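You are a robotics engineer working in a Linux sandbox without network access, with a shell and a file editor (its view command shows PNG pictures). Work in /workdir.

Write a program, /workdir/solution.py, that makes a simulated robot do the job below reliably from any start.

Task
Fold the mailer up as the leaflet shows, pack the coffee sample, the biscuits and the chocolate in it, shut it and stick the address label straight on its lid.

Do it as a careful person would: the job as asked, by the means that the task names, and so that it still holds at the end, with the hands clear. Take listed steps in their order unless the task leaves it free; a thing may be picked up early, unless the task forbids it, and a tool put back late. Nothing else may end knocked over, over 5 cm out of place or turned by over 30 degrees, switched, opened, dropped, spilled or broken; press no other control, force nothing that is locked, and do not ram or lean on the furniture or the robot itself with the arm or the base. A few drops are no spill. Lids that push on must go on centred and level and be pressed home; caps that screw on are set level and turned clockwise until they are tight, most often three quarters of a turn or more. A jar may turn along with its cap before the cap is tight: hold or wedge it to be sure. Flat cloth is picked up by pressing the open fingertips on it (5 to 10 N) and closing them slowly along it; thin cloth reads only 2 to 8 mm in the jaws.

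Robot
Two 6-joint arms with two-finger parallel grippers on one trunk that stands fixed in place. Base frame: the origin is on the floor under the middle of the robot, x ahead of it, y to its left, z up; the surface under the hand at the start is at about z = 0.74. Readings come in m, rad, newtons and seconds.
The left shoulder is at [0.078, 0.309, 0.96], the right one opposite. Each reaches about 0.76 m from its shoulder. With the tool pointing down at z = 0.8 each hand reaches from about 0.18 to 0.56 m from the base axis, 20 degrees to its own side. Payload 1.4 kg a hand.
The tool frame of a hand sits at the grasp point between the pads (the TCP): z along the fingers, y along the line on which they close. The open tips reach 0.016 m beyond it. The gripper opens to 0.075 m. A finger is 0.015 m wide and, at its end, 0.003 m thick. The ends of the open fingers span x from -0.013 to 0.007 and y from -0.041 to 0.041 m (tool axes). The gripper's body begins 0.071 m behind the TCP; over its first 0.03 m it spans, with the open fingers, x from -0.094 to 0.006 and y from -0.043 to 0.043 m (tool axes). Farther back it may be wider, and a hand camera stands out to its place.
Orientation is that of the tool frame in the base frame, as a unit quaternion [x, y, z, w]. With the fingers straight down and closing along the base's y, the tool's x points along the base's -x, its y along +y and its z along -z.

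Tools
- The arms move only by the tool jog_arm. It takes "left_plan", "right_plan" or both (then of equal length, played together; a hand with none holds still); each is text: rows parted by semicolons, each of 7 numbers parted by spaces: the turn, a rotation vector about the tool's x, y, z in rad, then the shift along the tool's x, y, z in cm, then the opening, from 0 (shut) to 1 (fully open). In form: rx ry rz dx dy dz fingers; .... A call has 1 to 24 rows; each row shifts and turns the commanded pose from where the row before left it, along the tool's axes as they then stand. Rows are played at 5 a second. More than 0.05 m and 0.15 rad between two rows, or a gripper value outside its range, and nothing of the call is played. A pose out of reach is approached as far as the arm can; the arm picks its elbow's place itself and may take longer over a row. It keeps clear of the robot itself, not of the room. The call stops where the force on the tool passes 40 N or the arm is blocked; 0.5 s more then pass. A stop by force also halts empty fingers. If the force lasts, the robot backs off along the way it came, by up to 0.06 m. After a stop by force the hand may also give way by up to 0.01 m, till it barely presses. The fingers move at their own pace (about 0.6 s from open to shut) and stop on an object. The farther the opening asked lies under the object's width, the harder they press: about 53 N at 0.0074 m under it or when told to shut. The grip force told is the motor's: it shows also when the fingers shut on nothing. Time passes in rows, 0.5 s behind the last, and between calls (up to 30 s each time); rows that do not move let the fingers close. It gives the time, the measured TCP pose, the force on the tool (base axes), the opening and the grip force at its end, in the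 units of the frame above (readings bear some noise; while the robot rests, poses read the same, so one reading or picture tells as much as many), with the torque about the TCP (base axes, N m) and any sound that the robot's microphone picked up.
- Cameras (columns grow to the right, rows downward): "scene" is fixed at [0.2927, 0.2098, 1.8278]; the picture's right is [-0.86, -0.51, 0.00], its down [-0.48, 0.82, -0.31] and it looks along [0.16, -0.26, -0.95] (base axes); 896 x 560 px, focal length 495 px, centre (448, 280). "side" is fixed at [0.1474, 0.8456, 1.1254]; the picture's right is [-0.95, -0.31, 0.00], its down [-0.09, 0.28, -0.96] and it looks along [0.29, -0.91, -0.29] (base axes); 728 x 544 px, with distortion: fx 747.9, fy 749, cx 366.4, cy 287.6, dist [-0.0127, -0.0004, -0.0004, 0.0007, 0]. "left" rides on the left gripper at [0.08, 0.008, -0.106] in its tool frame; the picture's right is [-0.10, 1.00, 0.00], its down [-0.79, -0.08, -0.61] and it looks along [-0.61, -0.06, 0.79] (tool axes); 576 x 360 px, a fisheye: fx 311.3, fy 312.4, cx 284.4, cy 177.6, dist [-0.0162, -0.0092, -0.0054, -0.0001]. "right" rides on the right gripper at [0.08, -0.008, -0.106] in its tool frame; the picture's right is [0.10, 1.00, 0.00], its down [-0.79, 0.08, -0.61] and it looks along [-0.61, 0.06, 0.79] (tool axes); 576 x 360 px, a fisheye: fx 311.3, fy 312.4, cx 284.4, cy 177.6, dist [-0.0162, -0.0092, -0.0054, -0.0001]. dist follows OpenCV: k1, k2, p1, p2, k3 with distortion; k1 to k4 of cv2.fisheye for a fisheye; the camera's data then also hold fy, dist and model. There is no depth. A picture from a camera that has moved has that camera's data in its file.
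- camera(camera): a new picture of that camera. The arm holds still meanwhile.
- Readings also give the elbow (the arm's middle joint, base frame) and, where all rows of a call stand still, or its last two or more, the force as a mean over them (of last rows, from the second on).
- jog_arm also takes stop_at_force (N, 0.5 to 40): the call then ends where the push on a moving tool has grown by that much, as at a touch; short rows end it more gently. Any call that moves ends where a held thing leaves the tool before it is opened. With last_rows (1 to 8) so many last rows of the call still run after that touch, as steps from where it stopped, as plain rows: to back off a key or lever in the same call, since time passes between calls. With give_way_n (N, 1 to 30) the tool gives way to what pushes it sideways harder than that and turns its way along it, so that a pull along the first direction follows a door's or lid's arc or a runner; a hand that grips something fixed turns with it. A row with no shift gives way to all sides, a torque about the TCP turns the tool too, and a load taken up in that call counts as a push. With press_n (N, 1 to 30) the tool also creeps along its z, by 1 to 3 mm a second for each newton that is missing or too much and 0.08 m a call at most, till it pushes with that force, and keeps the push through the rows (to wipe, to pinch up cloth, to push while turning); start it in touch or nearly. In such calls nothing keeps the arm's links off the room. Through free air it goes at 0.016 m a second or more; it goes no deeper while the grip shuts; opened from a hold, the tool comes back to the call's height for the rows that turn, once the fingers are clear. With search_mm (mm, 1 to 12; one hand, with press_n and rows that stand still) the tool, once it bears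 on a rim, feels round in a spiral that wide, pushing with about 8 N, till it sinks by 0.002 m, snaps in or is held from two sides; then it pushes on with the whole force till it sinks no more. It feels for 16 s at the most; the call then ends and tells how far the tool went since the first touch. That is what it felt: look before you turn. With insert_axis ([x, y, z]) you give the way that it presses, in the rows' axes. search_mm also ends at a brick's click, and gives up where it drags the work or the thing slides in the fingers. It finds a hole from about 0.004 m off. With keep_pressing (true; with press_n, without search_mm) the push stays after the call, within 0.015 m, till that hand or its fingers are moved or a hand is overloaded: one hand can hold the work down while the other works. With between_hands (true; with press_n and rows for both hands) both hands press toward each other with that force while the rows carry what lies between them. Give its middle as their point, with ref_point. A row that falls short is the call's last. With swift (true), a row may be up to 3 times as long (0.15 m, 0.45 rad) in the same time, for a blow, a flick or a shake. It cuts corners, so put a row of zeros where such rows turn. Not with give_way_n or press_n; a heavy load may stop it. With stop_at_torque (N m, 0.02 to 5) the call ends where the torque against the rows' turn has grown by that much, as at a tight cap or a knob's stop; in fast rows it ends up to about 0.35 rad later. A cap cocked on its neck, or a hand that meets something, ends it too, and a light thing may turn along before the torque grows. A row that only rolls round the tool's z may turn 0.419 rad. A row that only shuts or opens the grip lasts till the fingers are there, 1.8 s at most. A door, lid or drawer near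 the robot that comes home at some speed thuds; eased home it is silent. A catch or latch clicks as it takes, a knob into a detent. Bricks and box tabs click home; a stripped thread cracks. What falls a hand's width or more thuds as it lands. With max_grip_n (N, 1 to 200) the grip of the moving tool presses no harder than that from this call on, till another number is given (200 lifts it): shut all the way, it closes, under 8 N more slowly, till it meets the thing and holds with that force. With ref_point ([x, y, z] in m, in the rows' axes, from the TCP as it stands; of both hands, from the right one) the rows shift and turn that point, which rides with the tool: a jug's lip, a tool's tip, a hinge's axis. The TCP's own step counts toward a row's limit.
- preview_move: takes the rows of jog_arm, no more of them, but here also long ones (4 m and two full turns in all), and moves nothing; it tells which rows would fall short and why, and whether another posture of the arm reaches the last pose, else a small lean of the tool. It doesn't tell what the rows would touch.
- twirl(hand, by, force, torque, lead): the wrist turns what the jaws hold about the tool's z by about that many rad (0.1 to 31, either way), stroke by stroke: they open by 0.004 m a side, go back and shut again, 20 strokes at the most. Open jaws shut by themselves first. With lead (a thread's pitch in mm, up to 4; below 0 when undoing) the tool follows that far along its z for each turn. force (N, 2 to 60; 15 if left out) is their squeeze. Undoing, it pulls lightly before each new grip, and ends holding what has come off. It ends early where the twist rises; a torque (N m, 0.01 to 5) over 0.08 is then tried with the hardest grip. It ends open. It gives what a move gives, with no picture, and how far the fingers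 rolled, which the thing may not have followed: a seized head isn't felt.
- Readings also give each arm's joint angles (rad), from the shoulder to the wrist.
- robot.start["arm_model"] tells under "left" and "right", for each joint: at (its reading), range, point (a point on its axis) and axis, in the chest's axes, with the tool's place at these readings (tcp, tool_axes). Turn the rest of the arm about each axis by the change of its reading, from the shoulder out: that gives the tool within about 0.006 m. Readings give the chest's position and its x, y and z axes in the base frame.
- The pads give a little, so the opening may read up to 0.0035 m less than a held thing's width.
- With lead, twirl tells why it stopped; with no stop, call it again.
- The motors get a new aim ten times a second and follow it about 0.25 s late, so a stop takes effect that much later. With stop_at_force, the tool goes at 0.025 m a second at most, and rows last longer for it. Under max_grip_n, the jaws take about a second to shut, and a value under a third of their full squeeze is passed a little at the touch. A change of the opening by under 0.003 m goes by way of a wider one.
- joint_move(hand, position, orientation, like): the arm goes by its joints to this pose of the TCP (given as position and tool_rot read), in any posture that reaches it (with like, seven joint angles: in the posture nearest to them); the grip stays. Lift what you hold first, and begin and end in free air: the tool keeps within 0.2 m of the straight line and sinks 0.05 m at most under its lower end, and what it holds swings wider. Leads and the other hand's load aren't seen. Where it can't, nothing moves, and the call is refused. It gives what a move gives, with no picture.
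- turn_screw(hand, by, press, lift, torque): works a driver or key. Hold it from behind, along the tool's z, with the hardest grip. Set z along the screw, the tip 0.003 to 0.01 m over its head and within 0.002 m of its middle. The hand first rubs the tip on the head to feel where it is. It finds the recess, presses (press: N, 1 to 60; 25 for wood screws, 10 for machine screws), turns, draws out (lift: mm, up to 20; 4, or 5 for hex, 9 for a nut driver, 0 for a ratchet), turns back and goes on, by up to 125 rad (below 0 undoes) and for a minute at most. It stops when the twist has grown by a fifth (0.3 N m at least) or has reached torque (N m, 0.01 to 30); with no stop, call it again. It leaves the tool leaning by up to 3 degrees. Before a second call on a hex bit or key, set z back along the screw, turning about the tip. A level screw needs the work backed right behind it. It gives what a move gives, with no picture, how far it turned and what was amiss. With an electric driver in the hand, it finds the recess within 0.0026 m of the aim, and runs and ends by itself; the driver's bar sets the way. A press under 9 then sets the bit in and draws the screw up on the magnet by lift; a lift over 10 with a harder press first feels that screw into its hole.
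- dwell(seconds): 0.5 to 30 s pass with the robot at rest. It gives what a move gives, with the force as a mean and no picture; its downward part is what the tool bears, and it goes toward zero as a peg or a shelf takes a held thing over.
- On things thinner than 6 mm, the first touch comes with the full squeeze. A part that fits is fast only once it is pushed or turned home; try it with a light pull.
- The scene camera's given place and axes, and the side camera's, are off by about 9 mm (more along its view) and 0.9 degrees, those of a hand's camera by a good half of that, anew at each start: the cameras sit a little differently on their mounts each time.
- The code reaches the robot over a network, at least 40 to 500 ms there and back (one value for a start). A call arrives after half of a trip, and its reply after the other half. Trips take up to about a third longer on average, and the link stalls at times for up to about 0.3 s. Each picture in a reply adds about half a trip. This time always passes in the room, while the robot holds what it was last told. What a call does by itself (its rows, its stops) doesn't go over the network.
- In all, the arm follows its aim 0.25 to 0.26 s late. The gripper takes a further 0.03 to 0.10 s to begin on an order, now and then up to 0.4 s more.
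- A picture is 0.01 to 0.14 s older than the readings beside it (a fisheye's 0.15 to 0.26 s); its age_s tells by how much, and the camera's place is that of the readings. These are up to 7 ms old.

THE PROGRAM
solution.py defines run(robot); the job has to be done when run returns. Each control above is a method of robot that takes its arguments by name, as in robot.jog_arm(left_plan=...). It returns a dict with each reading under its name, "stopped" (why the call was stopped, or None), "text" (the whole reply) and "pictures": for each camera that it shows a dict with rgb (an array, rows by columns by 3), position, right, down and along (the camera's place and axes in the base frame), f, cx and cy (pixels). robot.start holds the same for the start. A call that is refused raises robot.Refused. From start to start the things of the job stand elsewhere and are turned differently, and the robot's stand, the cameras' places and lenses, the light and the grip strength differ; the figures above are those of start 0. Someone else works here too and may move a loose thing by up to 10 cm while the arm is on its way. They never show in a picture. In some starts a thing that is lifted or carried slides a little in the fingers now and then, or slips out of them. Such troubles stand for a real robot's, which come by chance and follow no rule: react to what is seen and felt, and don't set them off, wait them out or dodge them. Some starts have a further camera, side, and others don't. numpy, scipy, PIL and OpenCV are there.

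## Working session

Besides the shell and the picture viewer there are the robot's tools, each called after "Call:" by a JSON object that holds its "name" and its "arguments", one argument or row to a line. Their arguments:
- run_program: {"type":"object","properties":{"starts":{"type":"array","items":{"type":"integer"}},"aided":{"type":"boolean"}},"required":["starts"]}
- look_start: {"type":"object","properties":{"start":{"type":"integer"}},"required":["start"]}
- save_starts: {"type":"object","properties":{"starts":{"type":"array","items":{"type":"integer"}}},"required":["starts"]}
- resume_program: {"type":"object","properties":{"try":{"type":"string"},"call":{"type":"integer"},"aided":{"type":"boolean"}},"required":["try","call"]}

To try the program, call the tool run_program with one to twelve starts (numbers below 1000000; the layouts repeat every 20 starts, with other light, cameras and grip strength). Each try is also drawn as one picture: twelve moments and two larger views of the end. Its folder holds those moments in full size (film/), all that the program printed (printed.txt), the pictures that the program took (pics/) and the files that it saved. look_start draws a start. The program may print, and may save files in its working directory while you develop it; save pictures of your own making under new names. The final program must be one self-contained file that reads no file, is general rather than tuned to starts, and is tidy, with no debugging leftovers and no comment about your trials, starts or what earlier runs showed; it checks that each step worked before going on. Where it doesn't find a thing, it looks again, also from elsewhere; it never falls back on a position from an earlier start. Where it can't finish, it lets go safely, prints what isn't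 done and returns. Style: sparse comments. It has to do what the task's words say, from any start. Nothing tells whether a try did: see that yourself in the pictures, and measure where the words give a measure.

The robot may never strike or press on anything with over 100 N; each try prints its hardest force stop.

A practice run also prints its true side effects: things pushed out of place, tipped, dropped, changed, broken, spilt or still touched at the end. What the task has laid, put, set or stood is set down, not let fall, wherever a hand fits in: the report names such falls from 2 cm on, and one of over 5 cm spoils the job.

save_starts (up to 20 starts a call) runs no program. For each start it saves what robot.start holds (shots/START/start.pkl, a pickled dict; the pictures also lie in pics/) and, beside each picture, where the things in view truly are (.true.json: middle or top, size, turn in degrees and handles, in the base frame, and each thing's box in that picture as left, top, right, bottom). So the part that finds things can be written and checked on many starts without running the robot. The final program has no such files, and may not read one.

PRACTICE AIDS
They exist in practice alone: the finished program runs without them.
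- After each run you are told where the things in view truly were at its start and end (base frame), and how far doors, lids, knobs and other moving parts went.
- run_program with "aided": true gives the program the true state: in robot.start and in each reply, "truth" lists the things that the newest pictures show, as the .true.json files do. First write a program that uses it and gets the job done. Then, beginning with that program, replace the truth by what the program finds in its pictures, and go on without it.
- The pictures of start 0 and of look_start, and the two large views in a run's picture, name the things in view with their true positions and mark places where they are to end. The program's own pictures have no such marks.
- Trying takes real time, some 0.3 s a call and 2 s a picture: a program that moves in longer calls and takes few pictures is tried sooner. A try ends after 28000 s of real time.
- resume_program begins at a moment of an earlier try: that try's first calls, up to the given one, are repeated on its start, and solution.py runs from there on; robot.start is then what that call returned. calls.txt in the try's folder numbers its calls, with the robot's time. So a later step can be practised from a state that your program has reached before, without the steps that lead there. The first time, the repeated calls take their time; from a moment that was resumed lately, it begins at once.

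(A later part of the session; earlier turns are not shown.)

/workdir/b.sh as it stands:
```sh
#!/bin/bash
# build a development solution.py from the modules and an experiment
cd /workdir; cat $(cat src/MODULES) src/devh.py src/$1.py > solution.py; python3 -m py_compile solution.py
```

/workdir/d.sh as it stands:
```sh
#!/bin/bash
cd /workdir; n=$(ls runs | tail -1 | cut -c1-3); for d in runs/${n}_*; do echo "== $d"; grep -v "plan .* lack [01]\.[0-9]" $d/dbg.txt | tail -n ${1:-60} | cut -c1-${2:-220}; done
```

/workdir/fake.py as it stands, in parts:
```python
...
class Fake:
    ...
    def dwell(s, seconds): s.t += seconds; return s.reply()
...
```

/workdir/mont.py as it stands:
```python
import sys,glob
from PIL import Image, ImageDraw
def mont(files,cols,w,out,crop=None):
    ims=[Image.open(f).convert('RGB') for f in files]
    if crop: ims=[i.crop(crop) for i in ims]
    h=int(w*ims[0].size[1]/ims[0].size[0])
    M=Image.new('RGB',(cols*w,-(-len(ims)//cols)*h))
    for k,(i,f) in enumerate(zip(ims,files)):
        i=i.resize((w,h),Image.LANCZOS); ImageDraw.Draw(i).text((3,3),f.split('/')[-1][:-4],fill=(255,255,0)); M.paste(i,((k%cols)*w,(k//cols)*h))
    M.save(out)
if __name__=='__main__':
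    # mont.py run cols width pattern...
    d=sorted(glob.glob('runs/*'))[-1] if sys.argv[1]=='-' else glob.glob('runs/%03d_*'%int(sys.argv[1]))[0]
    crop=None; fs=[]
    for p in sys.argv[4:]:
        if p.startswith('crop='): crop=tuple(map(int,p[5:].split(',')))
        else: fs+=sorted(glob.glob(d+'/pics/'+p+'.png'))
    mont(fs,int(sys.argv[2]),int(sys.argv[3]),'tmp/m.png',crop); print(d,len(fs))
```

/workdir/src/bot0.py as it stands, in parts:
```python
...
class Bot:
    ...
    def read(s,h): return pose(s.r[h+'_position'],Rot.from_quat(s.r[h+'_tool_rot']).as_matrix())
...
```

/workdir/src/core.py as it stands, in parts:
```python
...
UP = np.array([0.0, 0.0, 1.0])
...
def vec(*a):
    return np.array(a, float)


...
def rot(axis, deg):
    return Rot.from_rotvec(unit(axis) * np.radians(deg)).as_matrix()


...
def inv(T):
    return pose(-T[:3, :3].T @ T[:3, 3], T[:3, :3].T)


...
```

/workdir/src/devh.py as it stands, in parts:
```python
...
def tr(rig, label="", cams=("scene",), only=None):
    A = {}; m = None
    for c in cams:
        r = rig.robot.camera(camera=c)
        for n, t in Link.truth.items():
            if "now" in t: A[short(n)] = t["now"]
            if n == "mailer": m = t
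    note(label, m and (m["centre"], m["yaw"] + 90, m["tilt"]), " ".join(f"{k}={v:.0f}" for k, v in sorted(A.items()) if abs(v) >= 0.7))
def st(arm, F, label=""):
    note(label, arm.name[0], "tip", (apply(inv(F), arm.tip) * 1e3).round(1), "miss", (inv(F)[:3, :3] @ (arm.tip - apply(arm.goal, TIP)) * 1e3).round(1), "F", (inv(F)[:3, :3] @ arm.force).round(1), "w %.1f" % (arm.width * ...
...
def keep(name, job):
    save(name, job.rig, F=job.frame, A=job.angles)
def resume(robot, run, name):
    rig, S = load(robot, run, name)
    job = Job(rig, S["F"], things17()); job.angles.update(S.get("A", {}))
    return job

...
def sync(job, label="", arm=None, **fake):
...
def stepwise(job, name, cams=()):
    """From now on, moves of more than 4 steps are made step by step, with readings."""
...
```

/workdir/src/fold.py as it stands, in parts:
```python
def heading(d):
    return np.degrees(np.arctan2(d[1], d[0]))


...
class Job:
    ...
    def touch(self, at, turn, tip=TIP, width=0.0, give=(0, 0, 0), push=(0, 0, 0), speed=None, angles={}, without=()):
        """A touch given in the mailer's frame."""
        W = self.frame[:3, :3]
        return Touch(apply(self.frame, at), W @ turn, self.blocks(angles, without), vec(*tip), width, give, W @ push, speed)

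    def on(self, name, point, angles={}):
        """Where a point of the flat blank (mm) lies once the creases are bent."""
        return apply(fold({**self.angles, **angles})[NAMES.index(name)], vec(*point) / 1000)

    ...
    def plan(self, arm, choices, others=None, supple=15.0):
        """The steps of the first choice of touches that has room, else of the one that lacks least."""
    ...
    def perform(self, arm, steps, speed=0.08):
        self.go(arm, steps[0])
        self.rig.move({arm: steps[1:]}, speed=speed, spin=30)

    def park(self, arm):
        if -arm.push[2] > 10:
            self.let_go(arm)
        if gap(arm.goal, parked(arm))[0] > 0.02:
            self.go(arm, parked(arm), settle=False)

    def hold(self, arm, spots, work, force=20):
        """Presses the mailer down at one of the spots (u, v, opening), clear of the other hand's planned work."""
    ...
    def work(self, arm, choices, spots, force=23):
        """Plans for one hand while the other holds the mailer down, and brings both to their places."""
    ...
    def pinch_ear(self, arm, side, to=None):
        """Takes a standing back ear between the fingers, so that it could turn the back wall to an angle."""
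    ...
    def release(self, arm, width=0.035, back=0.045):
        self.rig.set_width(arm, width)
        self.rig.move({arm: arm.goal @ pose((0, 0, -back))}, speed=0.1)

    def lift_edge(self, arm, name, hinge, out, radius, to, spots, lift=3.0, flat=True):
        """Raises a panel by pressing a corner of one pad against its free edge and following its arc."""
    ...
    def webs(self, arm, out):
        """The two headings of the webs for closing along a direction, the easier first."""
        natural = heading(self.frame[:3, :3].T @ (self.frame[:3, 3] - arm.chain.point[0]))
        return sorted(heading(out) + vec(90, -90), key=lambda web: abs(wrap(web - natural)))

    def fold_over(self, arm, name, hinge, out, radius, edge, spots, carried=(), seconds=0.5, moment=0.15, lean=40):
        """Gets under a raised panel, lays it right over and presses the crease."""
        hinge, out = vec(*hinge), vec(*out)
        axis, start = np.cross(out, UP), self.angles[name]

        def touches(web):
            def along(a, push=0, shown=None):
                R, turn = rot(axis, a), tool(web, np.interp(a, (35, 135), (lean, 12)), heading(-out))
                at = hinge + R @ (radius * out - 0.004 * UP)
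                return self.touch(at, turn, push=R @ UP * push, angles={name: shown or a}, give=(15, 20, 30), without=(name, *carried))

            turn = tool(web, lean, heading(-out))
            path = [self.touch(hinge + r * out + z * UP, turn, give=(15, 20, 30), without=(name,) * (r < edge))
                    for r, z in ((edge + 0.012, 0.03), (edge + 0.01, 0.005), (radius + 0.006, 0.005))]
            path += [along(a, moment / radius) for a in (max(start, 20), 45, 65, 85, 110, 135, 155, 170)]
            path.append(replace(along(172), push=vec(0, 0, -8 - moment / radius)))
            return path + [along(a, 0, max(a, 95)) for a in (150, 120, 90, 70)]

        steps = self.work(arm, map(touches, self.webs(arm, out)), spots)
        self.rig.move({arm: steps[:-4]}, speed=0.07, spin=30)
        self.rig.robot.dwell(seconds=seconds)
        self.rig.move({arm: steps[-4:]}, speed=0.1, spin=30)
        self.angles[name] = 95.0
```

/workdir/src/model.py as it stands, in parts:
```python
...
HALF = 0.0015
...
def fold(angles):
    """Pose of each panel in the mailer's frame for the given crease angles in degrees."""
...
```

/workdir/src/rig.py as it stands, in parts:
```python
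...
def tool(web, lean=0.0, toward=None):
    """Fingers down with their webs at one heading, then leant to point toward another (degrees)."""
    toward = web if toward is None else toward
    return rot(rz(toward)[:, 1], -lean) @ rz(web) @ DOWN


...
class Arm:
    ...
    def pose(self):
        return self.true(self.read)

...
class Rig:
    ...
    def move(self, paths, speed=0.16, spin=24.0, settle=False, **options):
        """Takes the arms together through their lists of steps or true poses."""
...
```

View /workdir/start0/pics/000_scene.png

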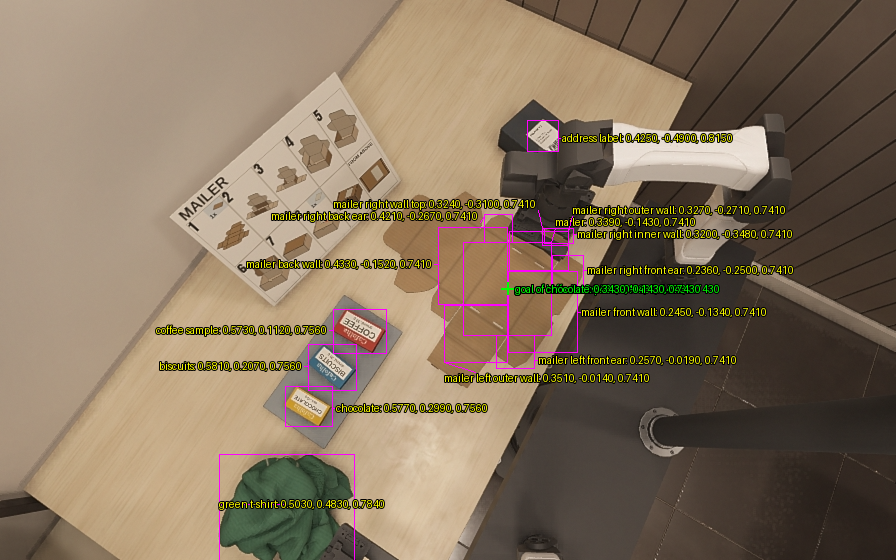

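```bash
cd /workdir; cat > src/x2.py <<'EOF'
def main(robot):
    job=resume(robot,'033_start17','back'); rig=job.rig
    L,R=rig.left,rig.right
    job.pinch_ear(L,'left')
    flat=job.frame; crease=flat@pose((0.059,0,-HALF)); grasp=inv(crease)@L.goal
    def rock(deg):
        tilt=crease@pose(0*UP,rot((0,1,0),deg)); rig.move({L:tilt@grasp},speed=0.05,spin=15,settle=True); job.frame=tilt@inv(crease)@flat
    hinge,out,radius,edge=vec(-0.059,-0.04,0),vec(-1,0,0),0.055,0.07
    axis=np.cross(out,UP)
    def touches(w0,w1):
        def turn(a): return rot((1,0,0),np.interp(a,(30,90),(0,15)))@tool(np.interp(a,(30,110),(w0,w1)),np.interp(a,(35,135),(38,10)),0)
        def along(a,push=0,shown=None):
            Rr=rot(axis,a)
            return job.touch(hinge+Rr@(radius*out-0.004*UP),turn(a),push=Rr@UP*push,angles={'front':shown or a},give=(12,15,25),without=('front',))
        path=[job.touch(hinge+r*out+z*UP,turn(0),give=(12,15,25),without=('front',),angles={'front':20}) for r,z in ((edge+0.015,0.03),(edge+0.012,0.007),(radius+0.002,0.007))]
        path+=[along(a,7) for a in (22,45,65,85,110,135,155,170)]
        path.append(replace(along(172),push=vec(0,0,-16)))
        return path+[along(a,0,max(a,95)) for a in (150,120,90,70)]
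    steps=job.plan(R,[touches(75,-10)],[])
    rock(10)
    if not FAKE: tr(rig,'rocked',('side',))
    job.perform(R,steps[:3])
    rock(6)
    if not FAKE: tr(rig,'under',('side','right'))
    job.release(L)
    job.angles['front']=15; job.frame=flat
    job.hold(L,[(0.02,v,0.07) for v in (0.03,0.04,0.05)],steps[2:],23)
    if not FAKE: tr(rig,'held',('side','right')); st(L,flat,'L')
    for k,s in enumerate(steps[3:]):
        if rig.move({R:s},speed=0.07,spin=30): break
        if not FAKE: tr(rig,k,('side',)); st(R,flat); st(L,flat)
    job.park(R); job.park(L)
    sync(job,'end'); keep('front',job)
EOF
./b.sh x2; python3 fake.py
```

```text
  plan left lack 0.0  choice 0
  pinched 0.000
  plan right lack 10.3 beam choice 0
robot time 6 s, cpu 1 sTraceback (most recent call last):
  File "/workdir/fake.py", line 41, in <module>
    try: sol.main(fake)
         ~~~~~~~~^^^^^^
  File "solution.py", line 1178, in main
    steps=job.plan(R,[touches(75,-10)],[])
  File "solution.py", line 912, in plan
    raise Failed(f"the {arm.name} hand has no room ({best[1]})")
sol.Failed: the right hand has no room (beam)
```

```bash
cd /workdir; sed -i 's/^def main(robot):/VERBOSE=True\ndef main(robot):/' src/x2.py; ./b.sh x2; python3 fake.py 2>&1 | grep -v "^ *File\|^Trace" | tail -22
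```

```text
     key [ 0.326 -0.083  0.796] tilt [0. 0. 0.] {}
     key [ 0.354 -0.083  0.791] tilt [0. 0. 0.] {}
     key [ 0.375 -0.082  0.772] tilt [0. 0. 0.] {}
     key [ 0.384 -0.082  0.753] tilt [0. 0. 0.] {}
     key [ 0.383 -0.082  0.755] tilt [0. 0. 0.] {}
     key [ 0.378 -0.082  0.768] tilt [0. 0. 0.] {}
     key [ 0.366 -0.082  0.783] tilt [0. 0. 0.] {}
     key [ 0.345 -0.083  0.795] tilt [0. 0. 0.] {}
     key [ 0.321 -0.083  0.796] tilt [0. 0. 0.] {}
     key [ 0.303 -0.083  0.79 ] tilt [-6.    0.    6.25] {}
     key [ 0.288 -0.084  0.778] tilt [-6.    0.    6.25] {}
     key [ 0.277 -0.084  0.758] tilt [-6.    0.    6.25] {}
     key [ 0.273 -0.084  0.748] tilt [-6.    0.    6.25] {}
     key [ 0.248 -0.084  0.748] tilt [-12.    7.5  12.5] {'beam': 10.3}
     key [ 0.245 -0.085  0.771] tilt [-12.    15.    -6.25] {}
  plan right lack 10.3 beam choice 0
robot time 6 s, cpu 1 s
    try: sol.main(fake)
         ~~~~~~~~^^^^^^
    steps=job.plan(R,[touches(75,-10)],[])
    raise Failed(f"the {arm.name} hand has no room ({best[1]})")
sol.Failed: the right hand has no room (beam)
```

```bash
cd /workdir; sed -i 's/((edge+0.015,0.03),(edge+0.012,0.007),(radius+0.002,0.007))/((edge+0.012,0.04),(edge+0.002,0.018),(radius+0.002,0.007))/; s/rock(10)/rock(12)/; s/rock(6)/rock(7)/; s/^VERBOSE=True//' src/x2.py; ./b.sh x2; python3 fake.py 2>&1 | grep -v "^ *File\|^Trace" | tail -22
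```

```text
  plan left lack 0.0  choice 0
  pinched 0.000
  plan right lack 0.0  choice 0
robot time 6 s, cpu 1 s
    try: sol.main(fake)
         ~~~~~~~~^^^^^^
    rock(12)
    ~~~~^^^^
    tilt=crease@pose(0*UP,rot((0,1,0),deg)); rig.move({L:tilt@grasp},speed=0.05,spin=15,settle=True); job.frame=tilt@inv(crease)@flat
                                             ~~~~~~~~^^^^^^^^^^^^^^^^^^^^^^^^^^^^^^^^^^^^^^^^^^^^^^^
    raise Failed(f"the {a.name} arm cannot reach {np.round(marks[a][-1][0][:3, 3], 3)}")
sol.Failed: the left arm cannot reach [0.471 0.057 0.798]
```

```bash
cd /workdir; python3 - <<'EOF'
s=open('src/x2.py').read()
a=s.index("    job.pinch_ear"); b=s.index("    hinge,out")
s=s[:a]+"""    flat=job.frame; now=job.angles['back']
    def rocker(web):
        return [job.touch(job.on('back',(120,30,2),{'back':now-d}),tool(web,20),give=(15,20,30),angles={'back':now-max(d,0)}) for d in (-20,0,15)]
"""+s[b:]
s=s.replace("    rock(12)\n","    rocking=job.plan(L,map(rocker,(-20,-45)),steps[:3]); job.perform(L,rocking,speed=0.04); job.angles.update(front=30,back=now-15)\n")
s=s.replace("    rock(7)\n","    rig.move({L:rocking[0]},speed=0.04); job.angles.update(front=15,back=now); job.planned=planned\n").replace("    job.release(L)\n","")
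s=s.replace("    steps=job.plan(R,[touches(75,-10)],[])\n","    steps=job.plan(R,[touches(75,-10)],[]); planned=job.planned\n")
open('src/x2.py','w').write(s)
EOF
./b.sh x2; python3 fake.py 2>&1 | grep -v "^ *File\|^Trace" | tail -22
```

```text
  plan right lack 0.0  choice 0
  plan left lack 0.0  choice 0
  plan left lack 0.0  choice 0
robot time 50 s, cpu 5 s
```

Call:
{"name": "resume_program", "arguments": {
  "try": "033_start17",
  "call": 161,
  "aided": true
}}

```text
start 17: the program ran to its end; ended at 365 s after 56 calls; force stops 0; side effects: none; picture: runs/036_start17/film.png
truly, at the start (base frame, m): mailer middle [0.341, -0.033, 0.741], turned -101.0 degrees; coffee sample middle [0.593, 0.288, 0.756], turned 88.0 degrees; mailer inside top [0.345, -0.034, 0.743], turned -101.0 degrees; biscuits middle [0.499, 0.302, 0.756], turned 79.0 degrees; chocolate middle [0.407, 0.305, 0.756], turned 87.0 degrees; address label middle [0.436, -0.362, 0.815], turned -101.0 degrees; mailer right outer wall middle [0.317, -0.16, 0.741], turned to -0.0 degrees (shut 90.0, open 0.0); mailer right wall top middle [0.309, -0.198, 0.741], turned to 0.0 degrees (shut 90.0, open 0.0); mailer right front ear middle [0.228, -0.13, 0.741], turned to -0.0 degrees (shut 90.0, open 0.0); mailer right back ear middle [0.41, -0.165, 0.741], turned to 0.0 degrees (shut 90.0, open 0.0); mailer front wall middle [0.249, -0.015, 0.741], turned to 0.0 degrees (shut 90.0, open 0.0); mailer back wall middle [0.434, -0.051, 0.741], turned to -0.0 degrees (shut 90.0, open 0.0); mailer right inner wall middle [0.302, -0.235, 0.741], turned to 0.0 degrees (shut 90.0, open 0.0); mailer right lid wing middle [0.504, -0.176, 0.741], turned to 0.0 degrees (shut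 90.0, open 0.0); mailer left outer wall middle [0.366, 0.093, 0.741], turned to -0.0 degrees (shut 90.0, open 0.0); mailer lid middle [0.525, -0.069, 0.741], turned to -0.0 degrees (shut 90.0, open 0.0)
truly, at the end (base frame, m): mailer middle [0.408, -0.043, 0.741], turned -87.0 degrees; coffee sample middle [0.593, 0.288, 0.756], turned 88.0 degrees; mailer inside top [0.412, -0.043, 0.743], turned -87.0 degrees; biscuits middle [0.499, 0.302, 0.756], turned 79.0 degrees; chocolate middle [0.407, 0.305, 0.756], turned 87.0 degrees; address label middle [0.436, -0.362, 0.815], turned -101.0 degrees; label feeder middle [0.476, -0.37, 0.777], turned -101.0 degrees; mailer right inner wall middle [0.418, -0.249, 0.742], turned to 0.0 degrees (shut 90.0, open 0.0); mailer right front ear middle [0.333, -0.164, 0.767], turned to -0.0 degrees (shut 90.0, open 0.0); mailer right wall top middle [0.416, -0.211, 0.742], turned to 0.0 degrees (shut 90.0, open 0.0); gift goods board middle [0.499, 0.298, 0.744], turned 84.0 degrees; green t-shirt middle [0.503, 0.583, 0.784]; mailer left inner wall middle [0.397, 0.162, 0.742], turned to -0.0 degrees (shut 90.0, open 0.0); mailer right outer wall middle [0.414, -0.172, 0.742], turned to 0.0 degrees (shut 90.0, open 0.0); mailer left wall top middle [0.399, 0.124, 0.742], turned to 0.0 degrees (shut 90.0, open 0.0); mailer right back ear middle [0.483, -0.13, 0.783], turned to 90.0 degrees (shut 90.0, open 0.0)
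truly, parts that move: mailer right outer wall turns from 90 (shut) to 0 (open) degrees: -0 at the start, -0 to -0 on the way, 0 at the end; mailer right wall top turns from 90 (shut) to 0 (open) degrees: 0 at the start, 0 to 0 on the way, 0 at the end; mailer right front ear turns from 90 (shut) to 0 (open) degrees: -0 at the start, -0 to -0 on the way, -0 at the end; mailer right back ear turns from 90 (shut) to 0 (open) degrees: 0 at the start, 0 to 90 on the way, 90 at the end; mailer front wall turns from 90 (shut) to 0 (open) degrees: 0 at the start, 0 to 100.4 on the way, 49.3 at the end; mailer back wall turns from 90 (shut) to 0 (open) degrees: -0 at the start, -0 to 41.3 on the way, 37 at the end; mailer right inner wall turns from 90 (shut) to 0 (open) degrees: 0 at the start, 0 to 0 on the way, 0 at the end; mailer right lid wing turns from 90 (shut) to 0 (open) degrees: 0 at the start, 0 to 0.2 on the way, 0.2 at the end
```

```bash
cd /workdir; ./d.sh 60 170; python3 mont.py - 4 400 '*side' crop=150,150,650,480
```

```text
== runs/036_start17
[168] rocked ([0.402, -0.044, 0.755], 0.0, 13) Lbackear=90 Rbackear=90 back=39 front=1
[177] under ([0.417, -0.044, 0.779], 1.0, 39) Lbackear=90 Rbackear=90 back=39 front=1
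[185] held ([0.408, -0.043, 0.741], 3.0, 0) Lbackear=90 Rbackear=90 back=37 front=10
[185] L l tip [19.4 32.9  1.5] miss [-0.6  2.9 -3.2] F [ 2.2  1.1 26. ] w 70.1
[187] 0 ([0.408, -0.043, 0.741], 3.0, 0) Lbackear=90 Rbackear=90 back=37 front=21
[187]  r tip [-112.7  -45.8   17.9] miss [-1.2 -5.8  1. ] F [-5.4  1.  -5.8] w 0.0
[187]  l tip [18.8 33.3  1. ] miss [-1.2  3.3 -3.8] F [ 0.5  1.7 25.7] w 70.1
[189] 1 ([0.408, -0.043, 0.741], 3.0, 0) Lbackear=90 Rbackear=90 back=37 front=48
[189]  r tip [-97.7 -43.   42. ] miss [ 3.  -3.   5.9] F [-6.5  0.1 -3. ] w 0.0
[189]  l tip [18.9 33.3  1. ] miss [-1.1  3.3 -3.8] F [ 1.1  1.7 26.4] w 70.1
[191] 2 ([0.408, -0.044, 0.741], 3.0, 0) Lbackear=90 Rbackear=90 back=37 front=84
[191]  r tip [-62.8 -35.6  60.8] miss [23.1  4.4 12.7] F [-2.6  0.6 -5.3] w 0.0
[191]  l tip [18.9 33.3  1. ] miss [-1.1  3.3 -3.8] F [ 0.9  1.7 26.2] w 70.1
[193] 3 ([0.408, -0.044, 0.741], 3.0, 0) Lbackear=90 Rbackear=90 back=37 front=100
[193]  r tip [-34.  -29.8  73.6] miss [33.7 10.2 19.1] F [-4.9 -1.2  1.1] w 0.0
[193]  l tip [18.9 33.3  1. ] miss [-1.1  3.3 -3.7] F [ 2.1  2.4 26.3] w 70.1
[195] 4 ([0.408, -0.044, 0.741], 3.0, 0) Lbackear=90 Rbackear=90 back=37 front=49
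[195]  r tip [ -2.1 -40.1  65.3] miss [41.8 -0.1 12.3] F [-0.2  0.4  0.2] w 0.0
[195]  l tip [18.9 33.3  1. ] miss [-1.1  3.3 -3.8] F [ 0.7  2.1 25.6] w 70.1
[197] 5 ([0.408, -0.044, 0.741], 3.0, 0) Lbackear=90 Rbackear=90 back=37 front=49
[197]  r tip [  3.7 -47.1  38.3] miss [26.6 -7.1 -3.4] F [-5.4 -1.8 -0.1] w 0.0
[197]  l tip [18.8 33.2  1. ] miss [-1.2  3.2 -3.8] F [ 0.   1.5 26. ] w 70.1
[199] 6 ([0.408, -0.044, 0.741], 3.0, 0) Lbackear=90 Rbackear=90 back=37 front=49
[199]  r tip [  1.1 -49.2  16.1] miss [ 11.9  -9.2 -10.7] F [-5.6 -1.8  2.3] w 0.0
[199]  l tip [18.9 33.2  1. ] miss [-1.1  3.2 -3.7] F [ 0.4  1.8 27.3] w 70.1
[201] 7 ([0.408, -0.044, 0.741], 3.0, 0) Lbackear=90 Rbackear=90 back=37 front=49
[201]  r tip [ -4.5 -50.4   3.7] miss [  1.  -10.4  -9.8] F [-5.5 -2.3  4.3] w 0.0
[201]  l tip [18.9 33.2  1. ] miss [-1.1  3.2 -3.7] F [-0.1  1.5 26.7] w 70.1
[203] 8 ([0.408, -0.044, 0.741], 3.0, 0) Lbackear=90 Rbackear=90 back=37 front=49
[203]  r tip [ -5.9 -50.9   1.4] miss [ -0.8 -10.9 -10.2] F [ 0.4  0.4 13. ] w 0.0
[203]  l tip [18.9 33.2  0.9] miss [-1.1  3.2 -3.8] F [ 0.8  2.1 27.2] w 70.1
[205] 9 ([0.408, -0.044, 0.741], 3.0, 0) Lbackear=90 Rbackear=90 back=37 front=49
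[205]  r tip [-14.1 -42.1  30.3] miss [-0.8 -2.1 -0.7] F [ 1.6  0.3 -1.5] w 0.0
[205]  l tip [18.8 33.2  1. ] miss [-1.2  3.2 -3.7] F [-0.1  1.9 27. ] w 70.1
[207] 10 ([0.408, -0.044, 0.741], 3.0, 0) Lbackear=90 Rbackear=90 back=37 front=49
[207]  r tip [-33.8 -39.5  49.3] miss [ 1.2  0.5 -0.4] F [ 4.2  0.8 -1.2] w 0.0
[207]  l tip [18.8 33.2  1. ] miss [-1.2  3.2 -3.7] F [ 0.5  2.3 27.1] w 70.1
[209] 11 ([0.408, -0.044, 0.741], 3.0, 0) Lbackear=90 Rbackear=90 back=37 front=49
[209]  r tip [-61.3 -40.   54.3] miss [ 1.7  0.  -0.7] F [ 3.8  1.1 -0.5] w 0.0
[209]  l tip [18.8 33.2  1. ] miss [-1.2  3.2 -3.7] F [-0.6  2.5 26.3] w 70.1
[211] 12 ([0.408, -0.044, 0.741], 3.0, 0) Lbackear=90 Rbackear=90 back=37 front=49
[211]  r tip [-80.3 -40.2  51.2] miss [ 1.3 -0.2  0.9] F [3.1 0.9 0.7] w 0.0
[211]  l tip [18.8 33.2  1. ] miss [-1.2  3.2 -3.7] F [ 0.6  2.1 26.4] w 70.1
[217] end [0.408, -0.043, 0.741] 3.000 0 Rbackear=90
[217] CHECKPOINT front
runs/036_start17 17
```

View /workdir/tmp/m.png

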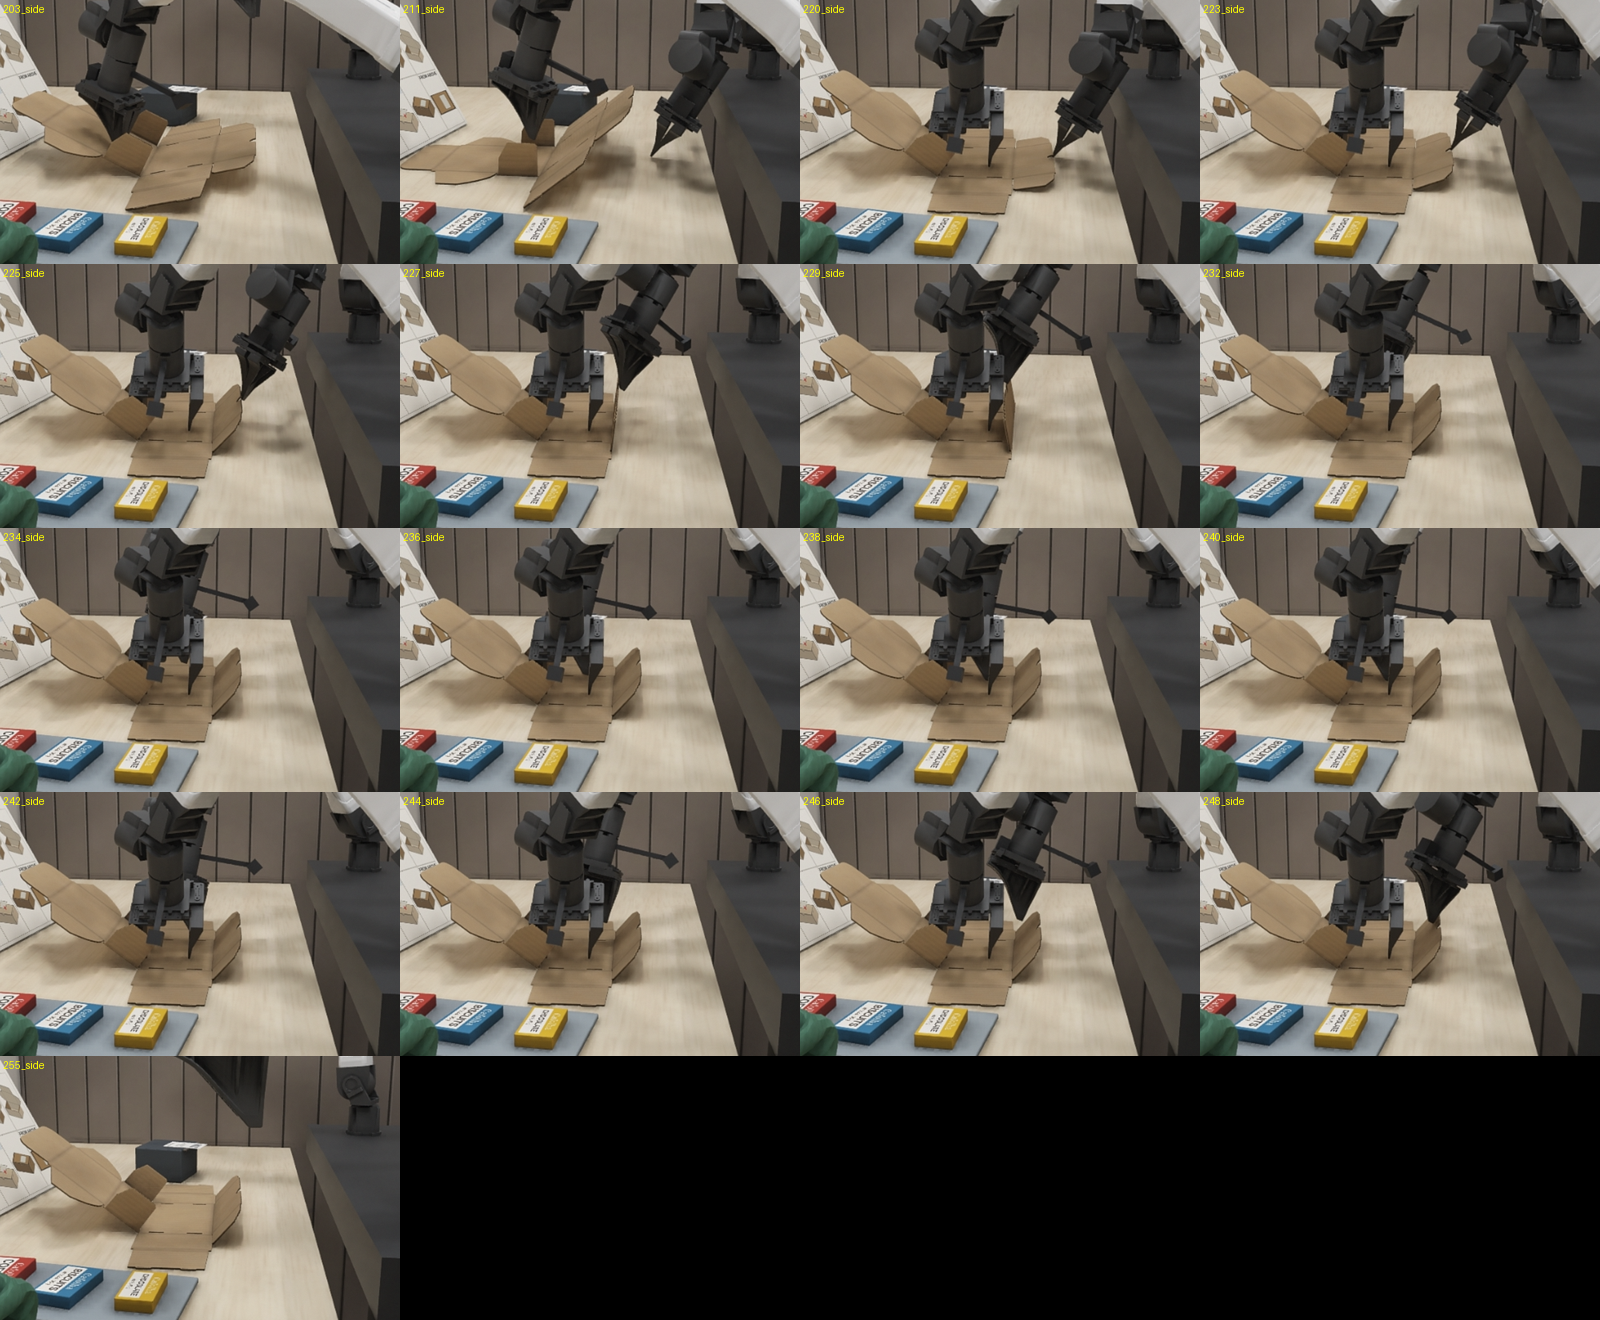

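```bash
cd /workdir; python3 - <<'EOF'
s=open('src/fold.py').read()
a=s.index("    def fold_over(")
s=s[:a]+'''    def fold_over(self, arm, name, hinge, out, radius, edge, spots, carried=(), seconds=0.5, force=3.0, lean=40, rolls=((0, 0),)):
        """Gets under a raised panel, lays it right over and presses the crease."""
        hinge, out = vec(*hinge), vec(*out)
        axis, start = np.cross(out, UP), self.angles[name]

        def touches(web, roll, aside):
            def turn(a):
                late = np.interp(a, (30, 110), (0, 1))
                return rot(-out, aside * late) @ tool(web + roll * late, np.interp(a, (35, 135), (lean, 12)), heading(-out))

            def along(a, push=0, shown=None):
                R = rot(axis, a)
                at = hinge + R @ (radius * out - 0.004 * UP)
                return self.touch(at, turn(a), push=R @ UP * push, angles={name: shown or a}, give=(15, 20, 30), without=(name, *carried))

            path = [self.touch(hinge + r * out + z * UP, turn(0), give=(15, 20, 30), without=(name,) * (r < edge))
                    for r, z in ((edge + 0.012, 0.03), (edge + 0.008, 0.006), (radius + 0.006, 0.005))]
            path += [along(a, force) for a in (max(start, 20), 45, 65, 85, 110, 135, 155, 170)]
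            path.append(replace(along(172), push=vec(0, 0, -8 - force)))
            return path + [along(a, 0, max(a, 95)) for a in (150, 120, 90, 70)]

        steps = self.work(arm, (touches(web, *roll) for roll in rolls for web in self.webs(arm, out)), spots)
        self.rig.move({arm: steps[:-4]}, speed=0.07, spin=30)
        self.rig.robot.dwell(seconds=seconds)
        self.rig.move({arm: steps[-4:]}, speed=0.1, spin=30)
        self.angles[name] = 95.0
'''
open('src/fold.py','w').write(s)
EOF
cat > src/x2.py <<'EOF'
def main(robot):
    job=resume(robot,'033_start17','back'); rig=job.rig
    L,R=rig.left,rig.right
    A=[(0.02,v,0.07) for v in (0.03,0.04,0.05)]
    job.lift_edge(R,'front',(-0.059,-0.06,0),(-1,0,0),0.07,45,A,lift=2)
    sync(job,'lift',R,front=20)
    stepwise(job,['front'],('side',))
    job.fold_over(R,'front',(-0.059,-0.04,0),(-1,0,0),0.05,0.07,A,force=2.5,lean=35,rolls=((-90,15),))
    job.park(R); job.park(L)
    sync(job,'end',R); keep('front',job)
EOF
./b.sh x2; python3 fake.py 2>&1 | grep -v "^ *File\|^Trace" | tail -22
```

```text
  plan right lack 0.0  choice 0
  plan left lack 0.0  choice 0
  plan right lack 0.0  choice 0
  plan left lack 0.9 other arm choice 0
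robot time 67 s, cpu 15 s
```

Call:
{"name": "resume_program", "arguments": {
  "try": "033_start17",
  "call": 161,
  "aided": true
}}

```text
start 17: the program ran to its end; ended at 407 s after 73 calls; force stops 0; side effects: none; picture: runs/037_start17/film.png
truly, at the start (base frame, m): mailer middle [0.341, -0.033, 0.741], turned -101.0 degrees; coffee sample middle [0.593, 0.288, 0.756], turned 88.0 degrees; mailer inside top [0.345, -0.034, 0.743], turned -101.0 degrees; biscuits middle [0.499, 0.302, 0.756], turned 79.0 degrees; chocolate middle [0.407, 0.305, 0.756], turned 87.0 degrees; address label middle [0.436, -0.362, 0.815], turned -101.0 degrees; mailer right outer wall middle [0.317, -0.16, 0.741], turned to -0.0 degrees (shut 90.0, open 0.0); mailer right wall top middle [0.309, -0.198, 0.741], turned to 0.0 degrees (shut 90.0, open 0.0); mailer right front ear middle [0.228, -0.13, 0.741], turned to -0.0 degrees (shut 90.0, open 0.0); mailer right back ear middle [0.41, -0.165, 0.741], turned to 0.0 degrees (shut 90.0, open 0.0); mailer front wall middle [0.249, -0.015, 0.741], turned to 0.0 degrees (shut 90.0, open 0.0); mailer back wall middle [0.434, -0.051, 0.741], turned to -0.0 degrees (shut 90.0, open 0.0); mailer right inner wall middle [0.302, -0.235, 0.741], turned to 0.0 degrees (shut 90.0, open 0.0); mailer right lid wing middle [0.504, -0.176, 0.741], turned to 0.0 degrees (shut 90.0, open 0.0); mailer left outer wall middle [0.366, 0.093, 0.741], turned to -0.0 degrees (shut 90.0, open 0.0); mailer lid middle [0.525, -0.069, 0.741], turned to -0.0 degrees (shut 90.0, open 0.0)
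truly, at the end (base frame, m): mailer middle [0.403, -0.045, 0.741], turned -88.0 degrees; coffee sample middle [0.593, 0.288, 0.756], turned 88.0 degrees; mailer inside top [0.407, -0.045, 0.743], turned -88.0 degrees; biscuits middle [0.499, 0.302, 0.756], turned 79.0 degrees; chocolate middle [0.407, 0.305, 0.756], turned 87.0 degrees; address label middle [0.436, -0.362, 0.815], turned -101.0 degrees; label feeder middle [0.476, -0.37, 0.777], turned -101.0 degrees; mailer right inner wall middle [0.408, -0.251, 0.742], turned to 0.0 degrees (shut 90.0, open 0.0); mailer right front ear middle [0.335, -0.163, 0.774], turned to 0.0 degrees (shut 90.0, open 0.0); mailer right wall top middle [0.407, -0.213, 0.742], turned to 0.0 degrees (shut 90.0, open 0.0); gift goods board middle [0.499, 0.298, 0.744], turned 84.0 degrees; green t-shirt middle [0.503, 0.583, 0.784]; mailer right outer wall middle [0.406, -0.174, 0.742], turned to 0.0 degrees (shut 90.0, open 0.0); mailer left inner wall middle [0.397, 0.161, 0.742], turned to -0.0 degrees (shut 90.0, open 0.0); mailer right back ear middle [0.472, -0.133, 0.784], turned to 90.0 degrees (shut 90.0, open 0.0); mailer left wall top middle [0.398, 0.123, 0.742], turned to 0.0 degrees (shut 90.0, open 0.0)
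truly, parts that move: mailer right outer wall turns from 90 (shut) to 0 (open) degrees: -0 at the start, -0 to -0 on the way, 0 at the end; mailer right wall top turns from 90 (shut) to 0 (open) degrees: 0 at the start, 0 to 0 on the way, 0 at the end; mailer right front ear turns from 90 (shut) to 0 (open) degrees: -0 at the start, -0 to -0 on the way, 0 at the end; mailer right back ear turns from 90 (shut) to 0 (open) degrees: 0 at the start, 0 to 90 on the way, 90 at the end; mailer front wall turns from 90 (shut) to 0 (open) degrees: 0 at the start, 0 to 119.5 on the way, 69.9 at the end; mailer back wall turns from 90 (shut) to 0 (open) degrees: -0 at the start, -0 to 41.3 on the way, 41.3 at the end; mailer right inner wall turns from 90 (shut) to 0 (open) degrees: 0 at the start, 0 to 0 on the way, 0 at the end; mailer right lid wing turns from 90 (shut) to 0 (open) degrees: 0 at the start, 0 to 0 on the way, 0 at the end
CRASH
```

```bash
cd /workdir; ./d.sh 60 170; python3 mont.py - 5 320 '*side' crop=200,200,600,460
```

```text
== runs/037_start17
[178] lift [0.401, -0.044, 0.741] 1.000 0 back=41 front=13 Lbackear=90 Rbackear=90
[195] 0 [12.9] [0.401, -0.044, 0.741] -89.0 t0 r tip [-137.9  -40.8    7.1] miss [-0.9 -0.8  1.1] F [-1.2 -0.3  2.3] w 0.0
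[198] 1 [10.7] [0.401, -0.044, 0.741] -89.0 t0 r tip [-124.7  -41.7    2. ] miss [-9.7 -1.7 -3. ] F [-3.   0.1  5.9] w 0.0
[201] 2 [14.1] [0.401, -0.044, 0.741] -89.0 t0 r tip [-121.4  -43.     7.6] miss [-14.1  -3.   -5.7] F [-5.7  0.1  3.5] w 0.0
[204] 3 [34.5] [0.402, -0.045, 0.741] -89.0 t0 r tip [-112.3  -41.7   26.8] miss [-15.1  -1.7  -5.7] F [-6.   4.8 -0.4] w 0.0
[207] 4 [68.1] [0.402, -0.045, 0.741] -89.0 t0 r tip [-88.1 -36.   47.8] miss [-4.4  4.   4.2] F [-5.8  0.2  0.6] w 0.0
[210] 5 [90.5] [0.402, -0.045, 0.741] -89.0 t0 r tip [-64.9 -30.2  55.3] miss [2.5 9.8 5.8] F [-3.8  2.2 -2.5] w 0.0
[213] 6 [110.6] [0.402, -0.045, 0.741] -89.0 t0 r tip [-45.2 -35.7  50.4] miss [0.4 4.3 2. ] F [-8.1 -0.3  0.6] w 0.0
[216] 7 [118.6] [0.402, -0.045, 0.741] -89.0 t0 r tip [-44.3 -40.9  40.4] miss [-17.8  -0.9   2.2] F [-9.  -1.3  2.7] w 0.0
[219] 8 [118.7] [0.402, -0.045, 0.741] -89.0 t0 r tip [-44.7 -40.4  40. ] miss [-29.4  -0.4  15.2] F [-13.9  -4.8  16.2] w 0.0
[222] 9 [119.2] [0.403, -0.045, 0.741] -89.0 t0 r tip [-44.5 -40.   39. ] miss [-34.   -0.   26.4] F [-13.1  -5.6  26.5] w 0.0
[225] 10 [119.5] [0.403, -0.045, 0.741] -88.0 t0 r tip [-47.  -41.3  34.3] miss [-36.9  -1.3  23.4] F [-11.2  -4.7  32.5] w 0.0
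[234] end [0.403, -0.045, 0.741] 2.000 0 Rbackear=90
[234] Traceback (most recent call last):
  File "solution.py", line 1106, in run
    try: main(Link(robot))
         ~~~~^^^^^^^^^^^^^
  File "solution.py", line 1172, in main
    sync(job,'end',R); keep('front',job)
                       ~~~~^^^^^^^^^^^^^
  File "solution.py", line 1128, in keep
    save(name, job.rig, F=job.frame, A=job.angles)
    ~~~~^^^^^^^^^^^^^^^^^^^^^^^^^^^^^^^^^^^^^^^^^^
  File "solution.py", line 1096, in save
    pickle.dump((Link.n, rig, state), open(f"ck_{name}.pkl", "wb"), protocol=4); rig.robot = link; note("CHECKPOINT", name)
    ~~~~~~~~~~~^^^^^^^^^^^^^^^^^^^^^^^^^^^^^^^^^^^^^^^^^^^^^^^^^^^^^^^^^^^^^^^^
AttributeError: Can't get local object 'stepwise.<locals>.slow'

runs/037_start17 13
```

```bash
cd /workdir; python3 mont.py - 4 400 '*side' crop=230,230,560,450; cp tmp/m.png tmp/m1.png; ls runs/037_start17/pics | grep png | tr '\n' ' '
```

```text
runs/037_start17 13
212_scene.png 213_right.png 214_side.png 232_side.png 233_right.png 235_side.png 236_right.png 238_side.png 239_right.png 241_side.png 242_right.png 244_side.png 245_right.png 247_side.png 248_right.png 250_side.png 251_right.png 253_side.png 254_right.png 257_side.png 258_right.png 260_side.png 261_right.png 263_side.png 264_right.png 272_scene.png 273_right.png 274_side.png 
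```

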